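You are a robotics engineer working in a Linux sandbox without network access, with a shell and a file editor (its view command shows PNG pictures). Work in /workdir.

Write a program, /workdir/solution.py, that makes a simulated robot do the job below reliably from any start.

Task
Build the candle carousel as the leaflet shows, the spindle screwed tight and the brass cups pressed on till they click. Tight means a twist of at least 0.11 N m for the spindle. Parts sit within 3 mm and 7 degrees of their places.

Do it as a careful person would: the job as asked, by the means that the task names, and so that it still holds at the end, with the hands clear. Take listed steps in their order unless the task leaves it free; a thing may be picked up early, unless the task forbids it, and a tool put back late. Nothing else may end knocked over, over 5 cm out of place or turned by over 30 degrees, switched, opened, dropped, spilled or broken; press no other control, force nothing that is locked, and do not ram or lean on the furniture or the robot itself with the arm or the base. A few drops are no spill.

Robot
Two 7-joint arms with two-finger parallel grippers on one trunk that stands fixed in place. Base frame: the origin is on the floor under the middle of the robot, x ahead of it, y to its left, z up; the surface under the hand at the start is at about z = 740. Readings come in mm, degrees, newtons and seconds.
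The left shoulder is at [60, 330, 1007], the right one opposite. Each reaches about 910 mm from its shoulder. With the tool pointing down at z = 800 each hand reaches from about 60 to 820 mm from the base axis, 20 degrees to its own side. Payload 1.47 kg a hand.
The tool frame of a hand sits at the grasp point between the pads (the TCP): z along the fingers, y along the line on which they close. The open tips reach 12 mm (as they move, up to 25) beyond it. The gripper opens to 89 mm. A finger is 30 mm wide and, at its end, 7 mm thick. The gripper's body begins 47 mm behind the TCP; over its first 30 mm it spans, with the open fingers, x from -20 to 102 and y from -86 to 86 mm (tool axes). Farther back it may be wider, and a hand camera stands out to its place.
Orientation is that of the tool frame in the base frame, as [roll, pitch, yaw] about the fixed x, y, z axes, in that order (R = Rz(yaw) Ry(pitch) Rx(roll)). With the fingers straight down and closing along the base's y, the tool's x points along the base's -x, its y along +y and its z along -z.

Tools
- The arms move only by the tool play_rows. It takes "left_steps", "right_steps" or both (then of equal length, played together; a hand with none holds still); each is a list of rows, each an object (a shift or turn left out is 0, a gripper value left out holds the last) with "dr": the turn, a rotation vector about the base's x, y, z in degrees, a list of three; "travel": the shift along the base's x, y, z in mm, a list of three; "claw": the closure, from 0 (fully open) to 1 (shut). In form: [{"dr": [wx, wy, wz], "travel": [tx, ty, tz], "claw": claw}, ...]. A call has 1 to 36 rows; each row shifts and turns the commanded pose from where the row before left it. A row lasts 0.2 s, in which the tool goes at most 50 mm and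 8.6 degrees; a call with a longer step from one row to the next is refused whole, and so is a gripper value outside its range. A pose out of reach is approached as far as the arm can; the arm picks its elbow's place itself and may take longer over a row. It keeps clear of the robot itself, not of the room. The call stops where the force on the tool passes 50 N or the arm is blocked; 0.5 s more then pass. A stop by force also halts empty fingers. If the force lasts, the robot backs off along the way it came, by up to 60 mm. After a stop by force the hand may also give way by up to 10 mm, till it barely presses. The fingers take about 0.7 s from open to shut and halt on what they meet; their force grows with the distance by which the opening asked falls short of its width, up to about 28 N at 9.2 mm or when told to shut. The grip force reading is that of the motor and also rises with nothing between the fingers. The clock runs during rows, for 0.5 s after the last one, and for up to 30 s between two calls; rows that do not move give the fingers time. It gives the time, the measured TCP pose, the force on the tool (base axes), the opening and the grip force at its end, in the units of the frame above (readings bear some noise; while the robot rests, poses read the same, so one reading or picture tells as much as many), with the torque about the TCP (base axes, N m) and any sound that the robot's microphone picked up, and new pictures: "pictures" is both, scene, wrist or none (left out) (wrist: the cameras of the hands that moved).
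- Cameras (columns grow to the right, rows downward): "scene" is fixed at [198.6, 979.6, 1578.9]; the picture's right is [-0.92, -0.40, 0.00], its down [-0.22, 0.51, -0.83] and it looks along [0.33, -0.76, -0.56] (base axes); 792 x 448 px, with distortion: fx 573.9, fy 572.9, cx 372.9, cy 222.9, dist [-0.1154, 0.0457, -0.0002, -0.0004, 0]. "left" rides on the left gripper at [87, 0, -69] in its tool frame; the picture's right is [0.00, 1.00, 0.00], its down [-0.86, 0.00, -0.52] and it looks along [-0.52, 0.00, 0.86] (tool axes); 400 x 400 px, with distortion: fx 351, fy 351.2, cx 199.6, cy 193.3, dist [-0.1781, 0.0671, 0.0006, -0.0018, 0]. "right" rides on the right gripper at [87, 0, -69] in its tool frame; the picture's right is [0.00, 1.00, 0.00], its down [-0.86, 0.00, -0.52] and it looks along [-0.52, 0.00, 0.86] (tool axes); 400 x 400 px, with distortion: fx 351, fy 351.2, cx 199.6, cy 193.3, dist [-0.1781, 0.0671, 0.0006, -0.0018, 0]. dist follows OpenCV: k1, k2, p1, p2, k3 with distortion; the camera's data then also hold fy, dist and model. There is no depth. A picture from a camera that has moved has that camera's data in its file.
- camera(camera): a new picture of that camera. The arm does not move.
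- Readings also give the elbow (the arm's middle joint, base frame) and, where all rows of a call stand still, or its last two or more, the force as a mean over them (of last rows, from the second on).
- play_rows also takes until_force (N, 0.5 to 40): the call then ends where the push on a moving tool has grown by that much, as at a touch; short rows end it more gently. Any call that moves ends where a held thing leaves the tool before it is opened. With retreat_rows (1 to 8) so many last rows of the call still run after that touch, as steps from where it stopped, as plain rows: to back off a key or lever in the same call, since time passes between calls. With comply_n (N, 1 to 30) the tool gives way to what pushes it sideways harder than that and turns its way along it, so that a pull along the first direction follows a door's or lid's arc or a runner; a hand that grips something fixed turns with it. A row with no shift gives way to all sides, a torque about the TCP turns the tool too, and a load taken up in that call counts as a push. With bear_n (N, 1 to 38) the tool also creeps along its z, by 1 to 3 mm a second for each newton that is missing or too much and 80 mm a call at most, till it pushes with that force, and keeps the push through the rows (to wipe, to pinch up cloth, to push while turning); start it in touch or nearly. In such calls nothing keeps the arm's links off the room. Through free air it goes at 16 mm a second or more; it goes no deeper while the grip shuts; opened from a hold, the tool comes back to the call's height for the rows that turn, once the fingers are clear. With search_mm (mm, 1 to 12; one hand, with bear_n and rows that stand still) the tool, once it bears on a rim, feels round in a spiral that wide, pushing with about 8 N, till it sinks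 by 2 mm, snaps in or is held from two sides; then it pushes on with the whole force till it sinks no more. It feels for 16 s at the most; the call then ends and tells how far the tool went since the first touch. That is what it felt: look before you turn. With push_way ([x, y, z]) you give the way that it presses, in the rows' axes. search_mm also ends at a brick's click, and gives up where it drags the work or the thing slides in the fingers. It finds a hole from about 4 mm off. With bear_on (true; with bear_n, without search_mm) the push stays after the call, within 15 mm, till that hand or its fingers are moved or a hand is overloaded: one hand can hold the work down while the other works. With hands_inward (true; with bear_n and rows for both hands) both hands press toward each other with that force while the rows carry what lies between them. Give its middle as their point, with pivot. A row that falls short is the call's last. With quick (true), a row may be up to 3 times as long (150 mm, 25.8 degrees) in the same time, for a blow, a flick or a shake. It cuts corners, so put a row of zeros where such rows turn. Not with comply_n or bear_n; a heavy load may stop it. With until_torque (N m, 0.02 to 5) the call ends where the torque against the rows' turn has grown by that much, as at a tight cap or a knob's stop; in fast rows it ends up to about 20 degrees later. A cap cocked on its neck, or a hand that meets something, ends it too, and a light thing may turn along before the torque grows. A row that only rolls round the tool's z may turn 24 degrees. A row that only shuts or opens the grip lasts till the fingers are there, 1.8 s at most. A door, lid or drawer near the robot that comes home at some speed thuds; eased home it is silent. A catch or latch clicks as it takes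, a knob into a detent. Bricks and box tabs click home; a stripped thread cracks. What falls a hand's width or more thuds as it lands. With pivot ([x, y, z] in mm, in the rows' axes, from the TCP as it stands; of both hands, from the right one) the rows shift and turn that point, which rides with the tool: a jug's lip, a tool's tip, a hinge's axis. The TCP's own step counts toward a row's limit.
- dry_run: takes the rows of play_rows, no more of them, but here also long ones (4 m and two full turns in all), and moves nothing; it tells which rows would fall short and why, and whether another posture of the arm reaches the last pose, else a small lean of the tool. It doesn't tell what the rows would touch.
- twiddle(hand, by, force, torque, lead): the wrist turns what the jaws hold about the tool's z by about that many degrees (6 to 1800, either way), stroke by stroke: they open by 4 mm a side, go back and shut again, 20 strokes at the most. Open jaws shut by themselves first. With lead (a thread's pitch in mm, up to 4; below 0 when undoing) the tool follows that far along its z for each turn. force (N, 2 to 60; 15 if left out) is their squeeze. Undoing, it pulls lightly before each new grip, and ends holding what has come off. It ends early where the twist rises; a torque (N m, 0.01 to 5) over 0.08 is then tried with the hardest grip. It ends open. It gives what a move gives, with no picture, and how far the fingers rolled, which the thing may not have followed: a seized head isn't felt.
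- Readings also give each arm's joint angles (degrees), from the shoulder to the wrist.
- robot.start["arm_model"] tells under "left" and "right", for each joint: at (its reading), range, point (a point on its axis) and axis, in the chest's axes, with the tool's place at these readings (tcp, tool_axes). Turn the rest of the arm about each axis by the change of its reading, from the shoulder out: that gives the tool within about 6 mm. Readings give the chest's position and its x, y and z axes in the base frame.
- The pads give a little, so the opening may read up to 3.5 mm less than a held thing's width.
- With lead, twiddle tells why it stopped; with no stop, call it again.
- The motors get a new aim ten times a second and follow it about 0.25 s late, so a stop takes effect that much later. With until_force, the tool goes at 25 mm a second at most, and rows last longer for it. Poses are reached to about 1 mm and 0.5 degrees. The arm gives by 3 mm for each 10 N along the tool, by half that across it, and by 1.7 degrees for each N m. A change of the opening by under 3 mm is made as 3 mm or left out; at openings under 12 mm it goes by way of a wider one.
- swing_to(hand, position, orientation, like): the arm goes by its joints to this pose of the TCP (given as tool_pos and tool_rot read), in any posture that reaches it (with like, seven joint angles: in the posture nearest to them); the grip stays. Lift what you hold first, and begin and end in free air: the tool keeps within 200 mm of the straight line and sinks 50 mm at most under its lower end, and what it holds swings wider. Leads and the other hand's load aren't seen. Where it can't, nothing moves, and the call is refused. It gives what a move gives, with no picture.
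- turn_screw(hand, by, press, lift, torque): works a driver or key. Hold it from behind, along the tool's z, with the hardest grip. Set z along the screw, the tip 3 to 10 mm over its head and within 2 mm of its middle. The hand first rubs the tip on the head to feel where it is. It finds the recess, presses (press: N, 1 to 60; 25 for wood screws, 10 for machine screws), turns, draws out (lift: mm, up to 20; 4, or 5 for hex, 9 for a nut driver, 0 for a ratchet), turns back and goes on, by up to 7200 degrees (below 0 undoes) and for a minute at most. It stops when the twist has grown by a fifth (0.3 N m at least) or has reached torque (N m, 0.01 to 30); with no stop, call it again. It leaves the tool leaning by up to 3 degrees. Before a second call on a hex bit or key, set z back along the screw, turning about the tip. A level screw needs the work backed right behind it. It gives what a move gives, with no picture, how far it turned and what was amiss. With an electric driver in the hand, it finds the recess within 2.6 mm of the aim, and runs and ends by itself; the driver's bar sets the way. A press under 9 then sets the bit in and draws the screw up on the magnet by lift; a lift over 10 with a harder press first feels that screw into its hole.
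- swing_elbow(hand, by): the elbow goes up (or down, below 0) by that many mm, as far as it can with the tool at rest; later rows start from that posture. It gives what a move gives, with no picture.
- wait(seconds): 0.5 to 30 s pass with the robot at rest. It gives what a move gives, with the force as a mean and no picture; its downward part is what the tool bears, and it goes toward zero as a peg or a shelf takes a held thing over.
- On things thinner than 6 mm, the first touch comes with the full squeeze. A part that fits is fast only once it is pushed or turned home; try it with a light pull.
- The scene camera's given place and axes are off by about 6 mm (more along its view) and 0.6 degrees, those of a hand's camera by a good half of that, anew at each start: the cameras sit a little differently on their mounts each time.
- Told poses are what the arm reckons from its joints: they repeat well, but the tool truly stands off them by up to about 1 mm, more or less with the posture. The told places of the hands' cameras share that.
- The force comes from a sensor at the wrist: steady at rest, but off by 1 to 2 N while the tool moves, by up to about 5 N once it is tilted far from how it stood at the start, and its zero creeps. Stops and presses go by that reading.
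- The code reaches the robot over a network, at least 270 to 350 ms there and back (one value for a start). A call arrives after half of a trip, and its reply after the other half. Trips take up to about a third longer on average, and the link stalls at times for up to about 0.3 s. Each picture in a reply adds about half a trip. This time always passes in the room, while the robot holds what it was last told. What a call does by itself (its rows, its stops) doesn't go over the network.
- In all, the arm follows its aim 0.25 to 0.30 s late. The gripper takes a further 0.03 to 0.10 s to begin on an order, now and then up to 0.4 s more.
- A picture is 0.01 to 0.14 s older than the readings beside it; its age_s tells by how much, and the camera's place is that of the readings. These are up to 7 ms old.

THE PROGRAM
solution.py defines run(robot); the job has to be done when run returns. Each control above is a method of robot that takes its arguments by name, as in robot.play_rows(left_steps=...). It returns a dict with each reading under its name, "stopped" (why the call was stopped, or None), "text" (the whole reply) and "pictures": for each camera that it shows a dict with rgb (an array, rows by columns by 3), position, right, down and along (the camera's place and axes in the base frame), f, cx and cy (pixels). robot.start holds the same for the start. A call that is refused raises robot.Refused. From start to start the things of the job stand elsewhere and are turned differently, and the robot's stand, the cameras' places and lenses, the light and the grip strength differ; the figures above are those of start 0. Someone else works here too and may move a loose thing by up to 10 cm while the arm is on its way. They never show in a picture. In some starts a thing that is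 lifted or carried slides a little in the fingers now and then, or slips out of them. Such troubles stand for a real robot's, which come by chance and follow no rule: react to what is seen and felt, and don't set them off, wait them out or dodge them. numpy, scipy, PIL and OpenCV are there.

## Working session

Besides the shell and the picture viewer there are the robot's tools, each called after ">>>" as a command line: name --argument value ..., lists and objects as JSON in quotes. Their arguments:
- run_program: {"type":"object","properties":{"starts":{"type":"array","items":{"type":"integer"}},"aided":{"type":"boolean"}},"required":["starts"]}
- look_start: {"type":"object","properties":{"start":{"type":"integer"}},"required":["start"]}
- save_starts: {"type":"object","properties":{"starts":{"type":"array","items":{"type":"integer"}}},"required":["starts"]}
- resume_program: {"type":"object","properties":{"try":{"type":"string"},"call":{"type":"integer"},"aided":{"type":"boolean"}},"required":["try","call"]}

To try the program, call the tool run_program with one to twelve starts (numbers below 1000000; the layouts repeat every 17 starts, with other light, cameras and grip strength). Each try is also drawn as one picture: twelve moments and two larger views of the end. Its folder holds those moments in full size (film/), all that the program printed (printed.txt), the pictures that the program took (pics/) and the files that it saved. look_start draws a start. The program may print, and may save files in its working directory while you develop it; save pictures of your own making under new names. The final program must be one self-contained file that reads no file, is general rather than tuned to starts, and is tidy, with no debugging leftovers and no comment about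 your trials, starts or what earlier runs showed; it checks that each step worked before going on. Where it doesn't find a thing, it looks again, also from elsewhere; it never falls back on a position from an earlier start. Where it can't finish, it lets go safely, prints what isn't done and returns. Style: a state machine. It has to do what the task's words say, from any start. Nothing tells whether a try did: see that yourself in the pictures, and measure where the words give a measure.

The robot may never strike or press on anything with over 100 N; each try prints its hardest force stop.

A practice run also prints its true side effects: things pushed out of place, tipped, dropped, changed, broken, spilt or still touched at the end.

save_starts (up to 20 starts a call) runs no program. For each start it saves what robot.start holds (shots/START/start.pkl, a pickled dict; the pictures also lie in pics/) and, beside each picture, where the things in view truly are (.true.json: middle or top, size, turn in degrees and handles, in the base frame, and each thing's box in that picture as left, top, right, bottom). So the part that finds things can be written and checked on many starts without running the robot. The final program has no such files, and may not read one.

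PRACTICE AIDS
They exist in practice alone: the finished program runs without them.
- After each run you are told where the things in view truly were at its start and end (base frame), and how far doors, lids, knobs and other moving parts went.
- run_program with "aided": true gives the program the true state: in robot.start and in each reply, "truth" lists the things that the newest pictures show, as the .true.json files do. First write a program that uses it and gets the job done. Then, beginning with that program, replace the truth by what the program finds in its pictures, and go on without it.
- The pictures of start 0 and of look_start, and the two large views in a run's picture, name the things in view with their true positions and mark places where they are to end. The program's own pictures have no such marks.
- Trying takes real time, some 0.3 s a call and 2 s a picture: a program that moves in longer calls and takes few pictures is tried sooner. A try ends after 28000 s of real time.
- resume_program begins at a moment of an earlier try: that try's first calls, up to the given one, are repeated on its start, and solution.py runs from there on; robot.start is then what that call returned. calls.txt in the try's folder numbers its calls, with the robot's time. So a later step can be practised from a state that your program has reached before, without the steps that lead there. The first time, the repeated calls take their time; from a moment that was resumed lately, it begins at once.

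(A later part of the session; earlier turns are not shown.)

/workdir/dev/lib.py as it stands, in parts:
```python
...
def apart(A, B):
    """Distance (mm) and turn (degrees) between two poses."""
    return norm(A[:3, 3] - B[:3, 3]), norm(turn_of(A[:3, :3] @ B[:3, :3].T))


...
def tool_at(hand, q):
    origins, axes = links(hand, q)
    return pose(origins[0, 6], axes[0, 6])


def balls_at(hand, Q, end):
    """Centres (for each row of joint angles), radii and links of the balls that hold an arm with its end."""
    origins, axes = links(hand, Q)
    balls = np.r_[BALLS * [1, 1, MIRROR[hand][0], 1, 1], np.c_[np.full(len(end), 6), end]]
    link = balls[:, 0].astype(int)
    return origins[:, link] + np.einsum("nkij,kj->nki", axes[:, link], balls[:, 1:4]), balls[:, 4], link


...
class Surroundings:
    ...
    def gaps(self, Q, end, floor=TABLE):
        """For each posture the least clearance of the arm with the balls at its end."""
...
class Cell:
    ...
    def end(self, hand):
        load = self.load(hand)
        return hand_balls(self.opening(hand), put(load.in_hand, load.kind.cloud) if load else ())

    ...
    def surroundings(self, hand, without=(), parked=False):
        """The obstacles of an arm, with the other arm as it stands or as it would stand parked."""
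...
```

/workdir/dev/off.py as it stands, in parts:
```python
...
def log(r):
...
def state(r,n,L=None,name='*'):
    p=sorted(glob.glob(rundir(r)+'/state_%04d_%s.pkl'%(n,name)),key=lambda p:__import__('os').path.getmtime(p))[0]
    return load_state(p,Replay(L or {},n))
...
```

```bash
cd /workdir/dev; cat > t7.py <<'P'
from off import *
L=log((20,5)); print(L[626][2]['text'][:0], L[626][1])
job,st=state((20,5),622,name='put_down'); c=job.cell; h='right'; a=c.surroundings(h); e=c.end(h)
q0=np.array(L[625][2]['right_joint angles']); q1=np.array(L[626][1]['like']); qs=np.array(L[626][2]['right_joint angles'])
for s in np.linspace(0,1,8):
    q=q0+s*(q1-q0); print(q.round(),tool_at(h,q)[:3,3].round(),a.gaps(q,e).round(), round(apart(tool_at(h,q),tool_at(h,qs))[1]), balls_at(h,q,e)[0][0,:,1].min().round())
print(qs,tool_at(h,qs)[:3,3].round(),a.gaps(qs,e)); print(L[626][2]['t']-L[625][2]['t'])
P
python3 t7.py; grep -h 'swing dq' /workdir/runs/020*/dbg.txt /workdir/runs/019*/dbg.txt | awk '$3>12' | cut -c1-150 | head -30;  grep -h 'swing dq' /workdir/runs/020*/dbg.txt | wc -l; grep -c swing_to /workdir/runs/020_start5/calls.txt
```

```text
 {'hand': 'right', 'position': [504.07607579346677, -175.9503453267687, 884.6478397851394], 'orientation': [-141.4333945637261, -25.66794392321373, 127.86700060166078], 'like': [-7.885827030765512, 51.91838614584466, 40.718464880884284, 67.91676952913052, -15.699707793778266, 113.26435412392226, -104.47282962294543]}
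[-27.  17.  52.  97. -13.  64.  -3.] [ 597. -139. 1016.] [37.] 47 -424.0
[-24.  22.  51.  93. -13.  71. -18.] [ 588. -143.  996.] [33.] 33 -427.0
[-21.  27.  49.  89. -14.  78. -32.] [ 578. -147.  976.] [32.] 21 -428.0
[-19.  32.  47.  85. -14.  85. -47.] [ 566. -152.  956.] [33.] 17 -427.0
[-16.  37.  46.  81. -15.  92. -61.] [ 552. -157.  936.] [37.] 26 -424.0
[-13.  42.  44.  76. -15.  99. -76.] [ 537. -163.  917.] [42.] 39 -418.0
[-11.  47.  42.  72. -15. 106. -90.] [ 521. -169.  900.] [49.] 53 -411.0
[  -8.   52.   41.   68.  -16.  113. -104.] [ 504. -176.  885.] [58.] 68 -402.0
[-29.3  23.1  48.   98.4   4.4  68.7 -59.5] [ 568. -150.  961.] [11.65252491]
3.1000000000001364
   swing dq 21.1 [28.4 -2.00 16.0 137.4 -21.1 68.7 -31.7] [49.5 -1.82 -5.14 137.2 -21.6 69.0 -31.5]
   swing dq 12.4 [39.3 0.00 -3.30 140.7 -43.7 45.4 -146.4] [51.7 0.20 -15.5 140.7 -44.1 45.5 -145.8]
   swing dq 13.0 [3.70 -2.40 4.10 136.4 10.7 49.8 60.8] [-9.29 -2.40 17.0 136.2 11.5 50.0 60.0]
   swing dq 12.8 [31.6 2.60 25.0 136.5 -27.8 16.5 -106.7] [44.4 2.37 12.5 136.5 -26.0 16.4 -108.1]
   swing dq 14.2 [6.70 -2.60 9.50 144.3 -46.9 46.2 13.1] [20.9 -2.51 -4.63 144.2 -47.3 46.7 13.4]
   swing dq 13.8 [-3.70 2.60 15.8 135.7 -24.0 52.7 -49.7] [10.1 2.56 1.97 135.6 -23.3 52.7 -50.1]
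   swing dq 14.5 [15.3 2.50 -18.6 132.3 12.7 42.1 107.7] [0.84 2.26 -4.17 132.5 12.0 42.0 108.0]
   swing dq 13.1 [20.4 -2.90 3.40 113.9 -4.60 63.3 142.5] [33.5 -3.05 -9.42 114.1 -5.29 63.1 142.7]
   swing dq 13.3 [11.0 -2.20 15.3 109.8 43.3 68.8 30.4] [24.3 -2.19 2.28 109.9 43.0 68.5 30.8]
   swing dq 20.7 [11.5 1.60 -2.70 136.9 3.30 71.3 4.50] [-9.17 1.82 17.9 136.7 2.95 71.4 5.02]
   swing dq 45.0 [-29.3 23.1 48.0 98.4 4.40 68.7 -59.5] [-7.89 51.9 40.7 67.9 -15.7 113.3 -104.5]
   swing dq 17.1 [45.6 1.60 7.90 109.2 -7.70 64.2 -40.7] [62.3 1.52 -9.16 109.3 -6.97 64.1 -41.3]
   swing dq 13.4 [39.8 2.50 12.6 107.1 10.3 59.2 -52.1] [53.0 2.48 -0.76 107.1 10.9 59.2 -52.5]
   swing dq 19.4 [35.9 2.20 9.60 99.0 0.80 79.6 -61.1] [54.8 2.11 -9.83 98.9 1.59 79.7 -61.8]
   swing dq 12.9 [24.6 2.40 23.4 111.0 -1.10 66.9 1.80] [37.2 2.23 10.5 110.9 -0.45 66.9 1.36]
   swing dq 13.1 [75.1 4.60 -24.3 97.0 -0.60 77.5 -42.8] [87.5 5.31 -37.4 96.9 0.60 77.7 -44.0]
   swing dq 14.8 [29.7 -3.20 19.5 107.4 8.00 78.1 -112.7] [44.5 -2.83 5.12 107.1 7.20 78.3 -112.0]
   swing dq 17.3 [23.2 2.90 22.4 110.4 -0.90 66.9 -2.00] [40.3 2.62 5.06 110.4 -0.26 67.0 -2.30]
   swing dq 14.8 [22.8 2.10 14.6 111.8 5.10 59.6 0.30] [37.4 2.03 -0.22 111.8 5.65 59.6 0.29]
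   swing dq 16.9 [11.9 1.10 31.8 115.3 -15.5 17.0 92.9] [-4.82 1.48 48.7 115.2 -16.4 17.3 93.6]
   swing dq 26.8 [13.5 -0.50 32.9 119.9 -34.7 6.40 123.2] [-13.3 -1.03 59.5 120.2 -32.3 5.63 121.3]
   swing dq 12.5 [16.9 2.10 -4.60 136.3 0.00 71.6 -0.40] [29.3 2.13 -17.1 136.3 0.47 71.7 -0.68]
   swing dq 12.2 [34.1 -0.20 24.8 120.0 0.50 36.7 -65.8] [46.2 -0.25 12.6 120.0 0.74 36.7 -66.2]
   swing dq 29.3 [30.3 1.40 -20.7 143.7 -29.3 20.0 -123.7] [0.96 1.18 8.44 143.7 -30.3 20.1 -123.0]
   swing dq 12.5 [23.1 2.20 12.2 131.7 -92.4 40.5 89.6] [35.6 2.14 -0.22 131.7 -92.0 40.4 89.5]
   swing dq 20.2 [26.2 0.40 15.3 138.7 -132.3 42.5 110.7] [46.3 0.35 -4.86 138.5 -132.1 42.3 110.6]
   swing dq 14.4 [43.2 -2.30 -3.50 136.8 -13.9 36.4 -115.6] [28.9 -2.13 10.9 136.7 -13.5 36.5 -115.7]
   swing dq 21.4 [6.90 0.80 8.90 120.0 82.0 45.0 -31.7] [28.0 0.80 -12.5 120.0 82.4 45.5 -31.8]
   swing dq 17.7 [35.9 -0.10 7.80 108.5 39.4 64.0 -43.0] [53.6 0.00 -9.85 108.5 39.4 64.0 -43.2]
   swing dq 12.9 [31.6 3.70 4.60 119.9 63.3 56.6 -21.8] [44.4 3.57 -8.34 119.9 63.9 57.1 -21.8]
108
286
```

```bash
cd /workdir/dev; ls -la; wc -l m*.py; cat build.sh
```

```text
total 532
drwxr-xr-x 2 agent agent   4096 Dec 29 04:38 .
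drwxr-xr-x 8 agent agent   4096 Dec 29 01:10 ..
-rwxr-xr-x 1 agent agent    690 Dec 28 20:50 build.sh
-rwxr-xr-x 1 agent agent    278 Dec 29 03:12 dd.sh
-rw-r--r-- 1 agent agent   5776 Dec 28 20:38 dims.py
-rw-r--r-- 1 agent agent   1542 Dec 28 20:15 e1.py
-rw-r--r-- 1 agent agent   1274 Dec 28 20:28 e2.py
-rw-r--r-- 1 agent agent    935 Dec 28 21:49 e3.py
-rw-r--r-- 1 agent agent   1010 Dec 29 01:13 e4.py
-rw-r--r-- 1 agent agent    311 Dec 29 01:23 ed.py
-rw-r--r-- 1 agent agent   1443 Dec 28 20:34 f1.pkl
-rw-r--r-- 1 agent agent   1251 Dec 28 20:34 f1.py
-rw-r--r-- 1 agent agent   2065 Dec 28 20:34 f2.pkl
-rw-r--r-- 1 agent agent   1812 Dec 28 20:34 f2.py
-rw-r--r-- 1 agent agent   2061 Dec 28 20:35 f3.py
-rw-r--r-- 1 agent agent 124952 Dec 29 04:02 lib.py
-rw-r--r-- 1 agent agent   4520 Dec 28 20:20 lib0.py
-rw-r--r-- 1 agent agent   2418 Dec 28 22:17 m0_head.py
-rw-r--r-- 1 agent agent   2924 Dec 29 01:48 m1a_solid.py
-rw-r--r-- 1 agent agent  14568 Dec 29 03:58 m1b_parts.py
-rw-r--r-- 1 agent agent   8494 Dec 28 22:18 m2_view.py
-rw-r--r-- 1 agent agent  14663 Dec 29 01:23 m2b_fit.py
-rw-r--r-- 1 agent agent  11315 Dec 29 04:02 m3_arm.py
-rw-r--r-- 1 agent agent   9996 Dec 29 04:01 m4_cell.py
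-rw-r--r-- 1 agent agent  14951 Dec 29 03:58 m5_plan.py
-rw-r--r-- 1 agent agent  16724 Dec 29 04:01 m5b_eyes.py
-rw-r--r-- 1 agent agent  24434 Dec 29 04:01 m6_job.py
-rw-r--r-- 1 agent agent   3758 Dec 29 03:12 off.py
-rw-r--r-- 1 agent agent   2157 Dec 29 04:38 sm.py
-rw-r--r-- 1 agent agent 124951 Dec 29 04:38 sol_020.py
-rw-r--r-- 1 agent agent   1167 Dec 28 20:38 t1.py
-rw-r--r-- 1 agent agent   1145 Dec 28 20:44 t2.py
-rw-r--r-- 1 agent agent    336 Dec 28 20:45 t3.py
-rw-r--r-- 1 agent agent    440 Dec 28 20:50 t4.py
-rw-r--r-- 1 agent agent    382 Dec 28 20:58 t5.py
-rw-r--r-- 1 agent agent    500 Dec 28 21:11 t6.py
-rw-r--r-- 1 agent agent    581 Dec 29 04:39 t7.py
-rw-r--r-- 1 agent agent   1703 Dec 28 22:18 t8.py
-rw-r--r-- 1 agent agent   1863 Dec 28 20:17 tools.py
-rw-r--r-- 1 agent agent   1350 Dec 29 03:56 why.py
-rw-r--r-- 1 agent agent   2076 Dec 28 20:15 x_base.py
-rw-r--r-- 1 agent agent   4435 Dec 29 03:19 x_dev.py
-rw-r--r-- 1 agent agent   3157 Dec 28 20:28 x_kin.py
-rw-r--r-- 1 agent agent   2704 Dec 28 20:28 x_plan.py
-rw-r--r-- 1 agent agent     15 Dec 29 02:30 x_short.py
   104 m0_head.py
    61 m1a_solid.py
   266 m1b_parts.py
   157 m2_view.py
   269 m2b_fit.py
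   203 m3_arm.py
   221 m4_cell.py
   271 m5_plan.py
   298 m5b_eyes.py
   489 m6_job.py
  2339 total
#!/bin/bash
# build.sh [final | resume-state-file] [extra.py]
cd /workdir/dev
python3 - "$@" <<'P'
import sys,re
parts=['m0_head','m1a_solid','m1b_parts','m2_view','m2b_fit','m3_arm','m4_cell','m5_plan','m5b_eyes','m6_job']
src='\n\n\n'.join(open(p+'.py').read().strip('\n') for p in parts)+'\n'
dev=src+'\n\n'+open('x_dev.py').read()
open('lib.py','w').write(dev+'\nOFFLINE = True\n')
a=sys.argv[1:]
if a and a[0]=='final': out=re.sub(r'(?m)^ *dbg(_state)?\(.*\n','',src)
else:
    out=dev
    if a and a[0]!='-': out+='\nRESUME = %r\n'%a[0]
    if len(a)>1: out+=open(a[1]).read()
compile(out,'solution','exec')
open('../solution.py','w').write(out)
print(len(out.split('\n')),'lines')
P
```

```bash
cd /workdir/dev; cat m0_head.py m1b_parts.py
```

```text
"""Builds the candle carousel: base, spindle, cups, candles, hub and six vanes, in the leaflet's order."""
import contextlib
import copy
import heapq
import itertools
import math

import cv2
import numpy as np
from scipy.sparse.csgraph import dijkstra
from scipy.spatial import ConvexHull, cKDTree
from scipy.spatial.transform import Rotation

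# ---------------------------------------------------------------- geometry

EX, EY, EZ = np.eye(3)
TABLE = 740.0
HANDS = ("left", "right")
OTHER = {"left": "right", "right": "left"}
DOWN = np.diag([-1.0, 1.0, -1.0])


def norm(v, axis=-1):
    return np.linalg.norm(v, axis=axis)


def unit(v):
    v = np.asarray(v, float)
    return v / np.maximum(norm(v), 1e-9)[..., None]


def turn(vector):
    """Rotation matrix of a rotation vector in degrees."""
    return Rotation.from_rotvec(np.asarray(vector, float), degrees=True).as_matrix()


def turn_of(matrix):
    return Rotation.from_matrix(matrix).as_rotvec(degrees=True)


def rot_about(axis, degrees):
    a, i, j = np.radians(degrees), (axis + 1) % 3, (axis + 2) % 3
    R = np.zeros(np.shape(a) + (3, 3))
    R[..., axis, axis], R[..., i, i], R[..., j, j], R[..., j, i], R[..., i, j] = 1, np.cos(a), np.cos(a), np.sin(a), -np.sin(a)
    return R


def rot_y(degrees):
    return rot_about(1, degrees)


def rot_z(degrees):
    return rot_about(2, degrees)


def angle(a, b):
    return np.degrees(np.arccos(np.clip((unit(a) * unit(b)).sum(-1), -1, 1)))


def heading(v):
    return math.degrees(math.atan2(v[1], v[0]))


def wrap(degrees, period=360):
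    return (degrees + period / 2) % period - period / 2


def align(a, b):
    """Smallest rotation that takes direction a to direction b."""
    axis = np.cross(a, b)
    if norm(axis) < 1e-9:
        axis = np.cross(a, [0.3, 0.5, 0.8])
    return turn(unit(axis) * angle(a, b))


def pose(position=(0, 0, 0), rotation=None):
    T = np.eye(4)
    T[:3, 3] = position
    if rotation is not None:
        T[:3, :3] = rotation
    return T


def inv(T):
    return np.linalg.inv(T)


def put(T, points):
    return np.asarray(points, float) @ T[:3, :3].T + T[:3, 3]


def shifted(T, by):
    return pose(by) @ T


def turned(T, rotation, about):
    return pose(about - rotation @ about, rotation) @ T


def apart(A, B):
    """Distance (mm) and turn (degrees) between two poses."""
    return norm(A[:3, 3] - B[:3, 3]), norm(turn_of(A[:3, :3] @ B[:3, :3].T))


def skin(solids, spacing):
    """Evenly spread surface points: position, normal, material and the area each stands for."""
    rng = np.random.default_rng(0)
    out = []
    for solid in solids:
        faces = solid.corners[solid.hull.simplices]
        areas = norm(np.cross(faces[:, 1] - faces[:, 0], faces[:, 2] - faces[:, 0])) / 2
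        count = max(6, int(areas.sum() / spacing ** 2))
        face = rng.choice(len(faces), 12 * count, p=areas / areas.sum())
        points = np.einsum("nk,nkj->nj", rng.dirichlet([1, 1, 1], len(face)), faces[face])
        normals = solid.hull.equations[face, :3]
        where, chosen, gap = np.c_[points, normals * spacing], [0], np.inf
        for _ in range(count - 1):
            gap = np.minimum(gap, norm(where - where[chosen[-1]]))
            chosen.append(gap.argmax())
        rows = np.c_[points, normals, np.full((len(face), 2), [solid.material, areas.sum() / count])][chosen]
        for other in solids:
            if other is not solid:
                rows = rows[other.distance(rows[:, :3]) > 0.01]
        out.append(rows)
    return np.concatenate(out)


def cloud_of(solids, spacing):
    points = np.concatenate([s.corners for s in solids] + [skin(solids, spacing)[:, :3]])
    return points[np.sort(np.unique((points / (0.5 * spacing)).round(), axis=0, return_index=True)[1])]


def tip_reach(opening):
    """How far the finger tips stand beyond the TCP."""
    return math.sqrt(56.9 ** 2 - (min(opening, 89) / 2 - 8.3) ** 2) - 31.5


def hand_boxes(inner, outer):
    """Middles and half sizes of boxes that hold the hand at all openings from inner to outer."""
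    near, far, tip, back = inner / 2, outer / 2, max(tip_reach(inner), tip_reach(outer)), tip_reach(outer)
    spans = [((-31, 31), (-56, 56), (-100, -44)), ((-41, 41), (-56, 56), (-165, -100)),
             ((-61, -28), (-20, 20), (-124, -80)), ((69, 116), (-19, 19), (-104, -61)), ((35, 90), (-9, 9), (-130, -88))]
    for s in (-1, 1):
        spans += [((-15.3, 15.3), (s * near, s * (far + 7.3)), (back - 45, tip)),
                  ((-9, 9), (s * near, s * (far + 13.5)), (back - 45, tip - 4)),
                  ((-17, 17), (s * near, s * (far + 21)), (-47, tip - 37)),
                  ((-9, 9), (s * near, s * (57 + 0.75 * far)), (-55 - 0.85 * far, tip - 56))]
    spans = np.array(spans, float)
    return spans.mean(2), np.ptp(spans, axis=2) / 2


def box_corners(boxes):
    return (boxes[0][:, None] + boxes[1][:, None] * np.array(list(itertools.product((-1, 1), repeat=3)))).reshape(-1, 3)


def box_points(boxes):
    """Points along all edges of the boxes."""
    out = []
    for middle, half in zip(*boxes):
        marks = np.array(list(itertools.product(*(np.linspace(-1, 1, int(h / 3.5) + 2) for h in half))))
        out.append(middle + half * marks[(abs(marks) == 1).sum(1) >= 2])
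    return np.concatenate(out)


def box_gap(boxes, points):
    """Least distance from any of the points to the boxes; below zero inside."""
    if not len(points):
        return np.inf
    beyond = abs(points[:, None] - boxes[0]) - boxes[1]
    deepest = beyond.max(2).min()
    return deepest if deepest < 0 else math.sqrt((np.maximum(beyond, 0) ** 2).sum(2).min())


def hand_solids(opening):
    """The hand as cameras see it; its pads are exact enough to tell a camera's place on its mount."""
    tip, y = tip_reach(opening), opening / 2
    solids = []
    for s in (-1, 1):
        edge = [(15.4, tip - 45), (15.4, tip - 1.2), (14.2, tip)]
        solids += [Solid([(a * x, s * (y + t), z) for a in (-1, 1) for t in (0.4, 7.35) for x, z in edge], BLACK),
                   box((-10, 10), (s * (y + 5), s * (y + 15)), (tip - 45, tip - 3), crisp=False),
                   box((-17, 17), (s * (y + 1), s * (y + 24)), (-50, tip - 34), crisp=False),
                   box((-9, 9), (s * (y + 10), s * (57 + 0.7 * y)), (-55 - 0.8 * y, tip - 52), crisp=False)]
    return solids + [box((-32, 32), (-55, 55), (-250, -46), crisp=False)]


LENS = pose((87, 0, -69), Rotation.from_matrix([[0, -0.855, -0.519], [1, 0, 0], [0, -0.519, 0.855]]).as_matrix())
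LENS_BOX = [box((72, 112), (-15, 15), (-100, -64), crisp=False)]


class Grasp:
    """A pose of the tool in a part's frame. A fitting grasp is one with which the part can be mounted."""

    def __init__(self, tool, width, cost, fitting, play=12):
        self.tool, self.in_hand, self.width, self.cost, self.fitting = tool, inv(tool), width, cost, fitting
        self.opening = width + play
        self.boxes = hand_boxes(width, self.opening)


def pinches(spot, closing, down, width, depth, leans, cost=0.0, fitting=True, lean_cost=0.0):
    """Grasps that come along 'down', leant about the closing line, and reach 'depth' past the spot."""
    across = np.cross(closing, down)
    for lean, flip in itertools.product(leans, (1, -1)):
        axes = turn(closing * lean) @ np.array([across, closing, down]).T
        side = -1 if lean > 0 else 1
        corner = spot + down * depth + across * side * (15 - abs(lean) / 3) * (width > 0)
        tcp = corner - axes @ [15 * side, 0, tip_reach(width)]
        yield Grasp(pose(tcp, axes * [flip, flip, 1]), width, cost + lean_cost * abs(lean), fitting)


def askew(grasp, spot, rotation, cost):
    """The same grasp with the tool turned off square: the closing pads bring a light part into line."""
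    other = Grasp(turned(grasp.tool, rotation, spot), grasp.width, grasp.cost + cost, False, 12 + 0.55 * norm(turn_of(rotation)))
    other.in_hand = grasp.in_hand
    return other


def narrow(grasp):
    """The same grasp with the fingers opened less, for tight places."""
    return Grasp(grasp.tool, grasp.width, grasp.cost + 12, grasp.fitting, 6)


def directions(count):
    k = np.arange(count) + 0.5
    z = 1 - 2 * k / count
    return np.c_[np.sqrt(1 - z * z) * np.cos(2.39996 * k), np.sqrt(1 - z * z) * np.sin(2.39996 * k), z]


def all_round(attitudes, step):
    return np.array([rot_z(a) @ attitude for attitude in attitudes for a in np.arange(0, 360, step)])


class Kind:
    """A sort of part: its shape, the material and point it is found by, how it may rest and be held,
    how deep its foot goes onto or into its host, and the half turn after which it looks much the same."""

    def __init__(self, name, solids, key, anchor, rests, grasps, depth, foot=(0, 0, 0), turned_part=True, grain=4.0, twin=None):
        self.name, self.solids, self.key, self.rests, self.round = name, solids, key, np.array(rests), turned_part
        self.twin = twin
        self.anchor, self.foot, self.depth = np.array(anchor, float), np.array(foot, float), depth
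        self.stands = name in ("base", "cup", "hub")
        self.cloud = cloud_of(solids, grain)
        self.hull = self.cloud[ConvexHull(self.cloud).vertices]
        self.reach = norm(self.hull - self.anchor).max()
        self.skin = skin(solids, math.sqrt(sum(s.hull.area for s in solids) / 130))
        self.spins = [pose(rotation=rot_z(a)) for a in range(0, 360, 20)] if turned_part else [np.eye(4)]
        self.grasps = [g for g in grasps if box_gap(hand_boxes(g.opening - 11, g.opening), put(inv(g.tool), self.cloud)) > 0]
        for grasp in self.grasps:
            end_on = angle(put(grasp.tool, LENS[:3, 3]) - self.foot, EZ)
            grasp.cost += 0.8 * max(0.0, 26 - float(end_on)) * grasp.fitting


BASE_TOP, STUD_CIRCLE, CUP_FLOOR, PIN_FOOT, HUB_SEAT = 22.0, 55.0, 9.5, 157.0, 168.3
HUB_TOP, SLOT_INNER, SLOT_DEPTH, TAB = 44.0, 22.0, 17.5, 21.6
STUDS = [rot_z(a) @ EX * STUD_CIRCLE + EZ * BASE_TOP for a in (0, 120, 240)]
SLOTS = [pose(rotation=rot_z(a)) @ pose((SLOT_INNER, 0, HUB_TOP - SLOT_DEPTH + TAB)) for a in range(0, 360, 60)]
UPRIGHT, OVERTURNED = np.eye(3), rot_y(180)
PITCH, FLAT = turn(EX * 30.15), [rot_y(-10) @ turn(EX * a) for a in (-90, 90)]


def base_kind():
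    solids = [lathe([(84.7, 4), (84.7, 15.9), (78.5, BASE_TOP)], WALNUT),
              lathe([(2.9, BASE_TOP), (2.9, 31.8), (1.9, 33)], GOLD)]
    solids += [lathe([(2.3, 0), (2.3, 4.5), (1.3, 5.5)], GOLD, stud) for stud in STUDS]
    solids.append(lathe([(70, 0), (70, 4)], BLACK, crisp=False))
    grasps = pinches(EZ * 28, EY, -EZ, 6, 4, (0, 15, 30, 45), lean_cost=0.2)
    return Kind("base", solids, WALNUT, (0, 0, BASE_TOP), [UPRIGHT], grasps, 0, grain=6)


def spindle_kind():
    solids = [lathe([(15.8, 0), (15.8, 13), (7, 22.2)], WOOD), lathe([(6.9, 22.2), (6.9, 125.5)], WOOD),
              lathe([(6.9, 125.5), (12.8, 130), (12.8, 146), (6.8, 151)], WOOD), lathe([(6.8, 151), (6.8, PIN_FOOT)], WOOD),
              lathe([(2.2, PIN_FOOT), (2.2, 188), (1, 190)], GOLD)]
    grasps = []
    for height, cost in ((65, 0), (45, 2), (85, 3)):
        grasps += pinches(EZ * height, EY, EX, 14, 9, (0, 20, -20, 40, -40), cost, False, 0.05)
    for height, width, depth in ((38, 14, 4), (70, 14, 4), (108, 14, 4), (6, 32, 5), (138, 26, 5)):
        grasps += pinches(EZ * height, EY, EX, width, depth, (0, 25, -25, 50, -50), 15, False, 0.05)
    grasps += [narrow(grasp) for grasp in grasps] + list(pinches(EZ * 138, EY, -EZ, 26, 10, (0,)))
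    return Kind("spindle", solids, WOOD, (0, 0, 75), [UPRIGHT, *all_round([rot_y(91.3)], 6)], grasps, 11)


def cup_kind():
    solids = [lathe([(18, 0), (18.9, 1.5), (18.9, 9)], GOLD), lathe([(11.4, 9), (11.4, 24)], GOLD)]
    grasps = [*pinches(EZ * 17, EY, -EZ, 23, 7, (0, 10, 20, 30, 40, 50, 65), lean_cost=0.15),
              *pinches(EZ * 17, EY, -EZ, 23, 7, (80, 90), 12, fitting=False),
              *pinches(EZ * 4, EY, -EZ, 38, 2, (0, 20, 40), 15, fitting=False),
              *pinches(EZ * 4, EY, EZ, 38, 4, (0, 20, 40, 60, 80), 10, fitting=False)]
    return Kind("cup", solids, GOLD, (0, 0, 10), [UPRIGHT, OVERTURNED, *all_round([rot_y(116), rot_y(90)], 20)], grasps, 5.5, grain=3)


def candle_kind():
    solids = [lathe([(6.9, 0), (6.9, 57.5), (2.7, 64.5)], GOLD)]
    grasps = [*pinches(EZ * 45, EY, -EZ, 14, 13, (0, 10, 20, 30, 45), lean_cost=0.1),
              *pinches(EZ * 43, EY, EX, 14, 5, (50, 35, 20), 6),
              *pinches(EZ * 14, EY, EX, 14, 5, (0, -20, -40, 20), 8, fitting=False),
              *pinches(EZ * 43, EY, EX, 14, 5, (0, -25), 8, fitting=False),
              *pinches(EZ * 32, EZ, EX, 66, 3, (0, 25, -25), 40, fitting=False)]
    grasps += [narrow(grasp) for grasp in grasps]
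    rests = [UPRIGHT, *all_round([rot_y(90)], 12)]
    return Kind("candle", solids, GOLD, (0, 0, 35), rests, grasps, 24 - CUP_FLOOR, grain=3, twin=pose(EZ * 62, OVERTURNED))


def hub_kind():
    solids = [lathe([(46.9, 21.8), (47.9, 22.8), (47.9, HUB_TOP - 1), (46.9, HUB_TOP)], WOOD),
              lathe([(8.9, HUB_TOP), (8.9, 59.6), (4.5, 64)], RED), lathe([(17, 0), (17, 21.8)], WOOD, crisp=False)]
    grasps = [*pinches(EZ * 53, EY, -EZ, 18, 7, (0, 15, 30, 45, 60), lean_cost=0.2),
              *pinches(EZ * 12, EY, EZ, 34, 7, (0, 25, 50, 70), 12, fitting=False),
              *pinches(EZ * 33 - EX * 36, EZ, EX, 22, 10, (0, 30), 15, fitting=False)]
    rests = [UPRIGHT, *all_round([rot_y(a) for a in (35, 90, 155)], 20)]
    return Kind("hub", solids, WOOD, (0, 0, 35), rests, grasps, 190 - HUB_SEAT, grain=5)


def vane_kind():
    blade = [(x, s * w, t) for x, w in ((32, 7.9), (83.4, 18.8), (92.5, 8.9)) for s in (-1, 1) for t in (-1.1, 1.1)]
    solids = [box((0, 35.6), (-1.9, 1.9), (0, 21.7), WOOD), box((0, 19.8), (-1.9, 1.9), (-TAB, 0), WOOD),
              Solid(np.array(blade) @ PITCH.T + EZ * 12.9, RED)]
    grasps = list(pinches(np.array([13.0, 0, 12]), EY, -EZ, 4, 9, (0, 15, 30, -15, -30), lean_cost=0.1))
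    edge, face = PITCH[:, 1], PITCH[:, 2]
    for side, (x, depth, cost) in itertools.product((1, -1), ((72, 6, 0), (72, 0, 3), (60, 3, 4), (80, 2, 4), (80, -6, 8))):
        spot = np.array([x, 0, 12.9])
        for grasp in pinches(spot, face, edge * side, 2.2, depth, range(-75, 76, 15), cost, False, 0.04):
            grasps.append(grasp)
            if x == 72 or depth < 0:
                grasps += [askew(grasp, spot, turn(grasp.tool[:3, axis] * a), 0.5 * abs(a))
                           for axis, a in itertools.product((0, 2), (-30, -15, 15, 30))]
    leans = (15, -15, 30, -30, 45, -45, 55, -55)
    by_edges = [((37, 0, 10.85), EZ, 21.7, 3.6, (0,), 20), ((29, 0, 10.85), EZ, 21.7, 3.6, leans, 22),
                ((14, 0, 0), EZ, 43.3, 2.4, (0,) + leans, 28), ((9.9, 0, -11), EX, 19.8, 2.0, (0,) + leans, 28)]
    for (spot, closing, width, depth, leans, cost), down in itertools.product(by_edges, (EY, -EY)):
        for grasp in pinches(np.array(spot), closing, down, width, depth, leans, cost, False, 0.04):
            tilts = (turn(np.cross(closing, down) * a) for a in (-20, -10, 10, 20))
            grasps += [grasp, narrow(grasp)] + [askew(grasp, np.array(spot), tilt, 0.5 * norm(turn_of(tilt))) for tilt in tilts]
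    rests = all_round(FLAT + [UPRIGHT] + [rot_y(-10) @ turn(EX * a) for a in (60, -60, 120, -120)], 15)
    twin = pose(EZ * 24, turn(EX * 180))
    return Kind("vane", solids, RED, (65, 0, 12.9), rests, grasps, SLOT_DEPTH, (10, 0, -TAB), False, 3, twin)


BASE, SPINDLE, CUP, CANDLE, HUB, VANE = base_kind(), spindle_kind(), cup_kind(), candle_kind(), hub_kind(), vane_kind()
KIT = {BASE: 1, CANDLE: 3, HUB: 1, VANE: 6, SPINDLE: 1, CUP: 3}


# ---------------------------------------------------------------- the workplace, measured from the candle rack


class Room:
    """The bolted racks, and the walls, leaflets and other kit that the arms have to keep off."""

    RACKS = [box((-15.8, 15.8), (-67.5, 67.5), (0, 22), WOOD), box((106.5, 141.5), (-585, -295), (0, 23.4), WOOD)]
    LEAFLETS = [Solid([(x, y, z) for y in ys for x, z in ((188, 0), (366, 270), (385, 0))], GREY, False)
                for ys in ((-368, 58), (333, 770))]
    OTHER_KIT = [box((62, 100), (178, 340), (0, 48), GREY, False), box((72, 90), (186, 330), (0, 165), GREY, False),
                 box((-128, 0), (243, 350), (0, 24), GREY, False), box((-150, 160), (385, 800), (0, 130), GREY, False)]
    RIGHT_WALL, BACK_WALL = -750.0, 388.0
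    HOLES = [(0, y, 5) for y in (-50, 0, 50)]

    def __init__(self, T):
        self.pose = T
        self.cloud = put(T, cloud_of(self.RACKS, 5))

    def gap(self, points):
        """Distance of each point from walls, leaflets and the other kit."""
        local = put(inv(self.pose), points)
        gaps = [local[..., 1] - self.RIGHT_WALL, self.BACK_WALL - local[..., 0]]
        return np.min(gaps + [solid.distance(local) for solid in self.LEAFLETS + self.OTHER_KIT], axis=0)

    def screens(self):
        return [(self.RACKS + self.LEAFLETS + self.OTHER_KIT, self.pose)]
```

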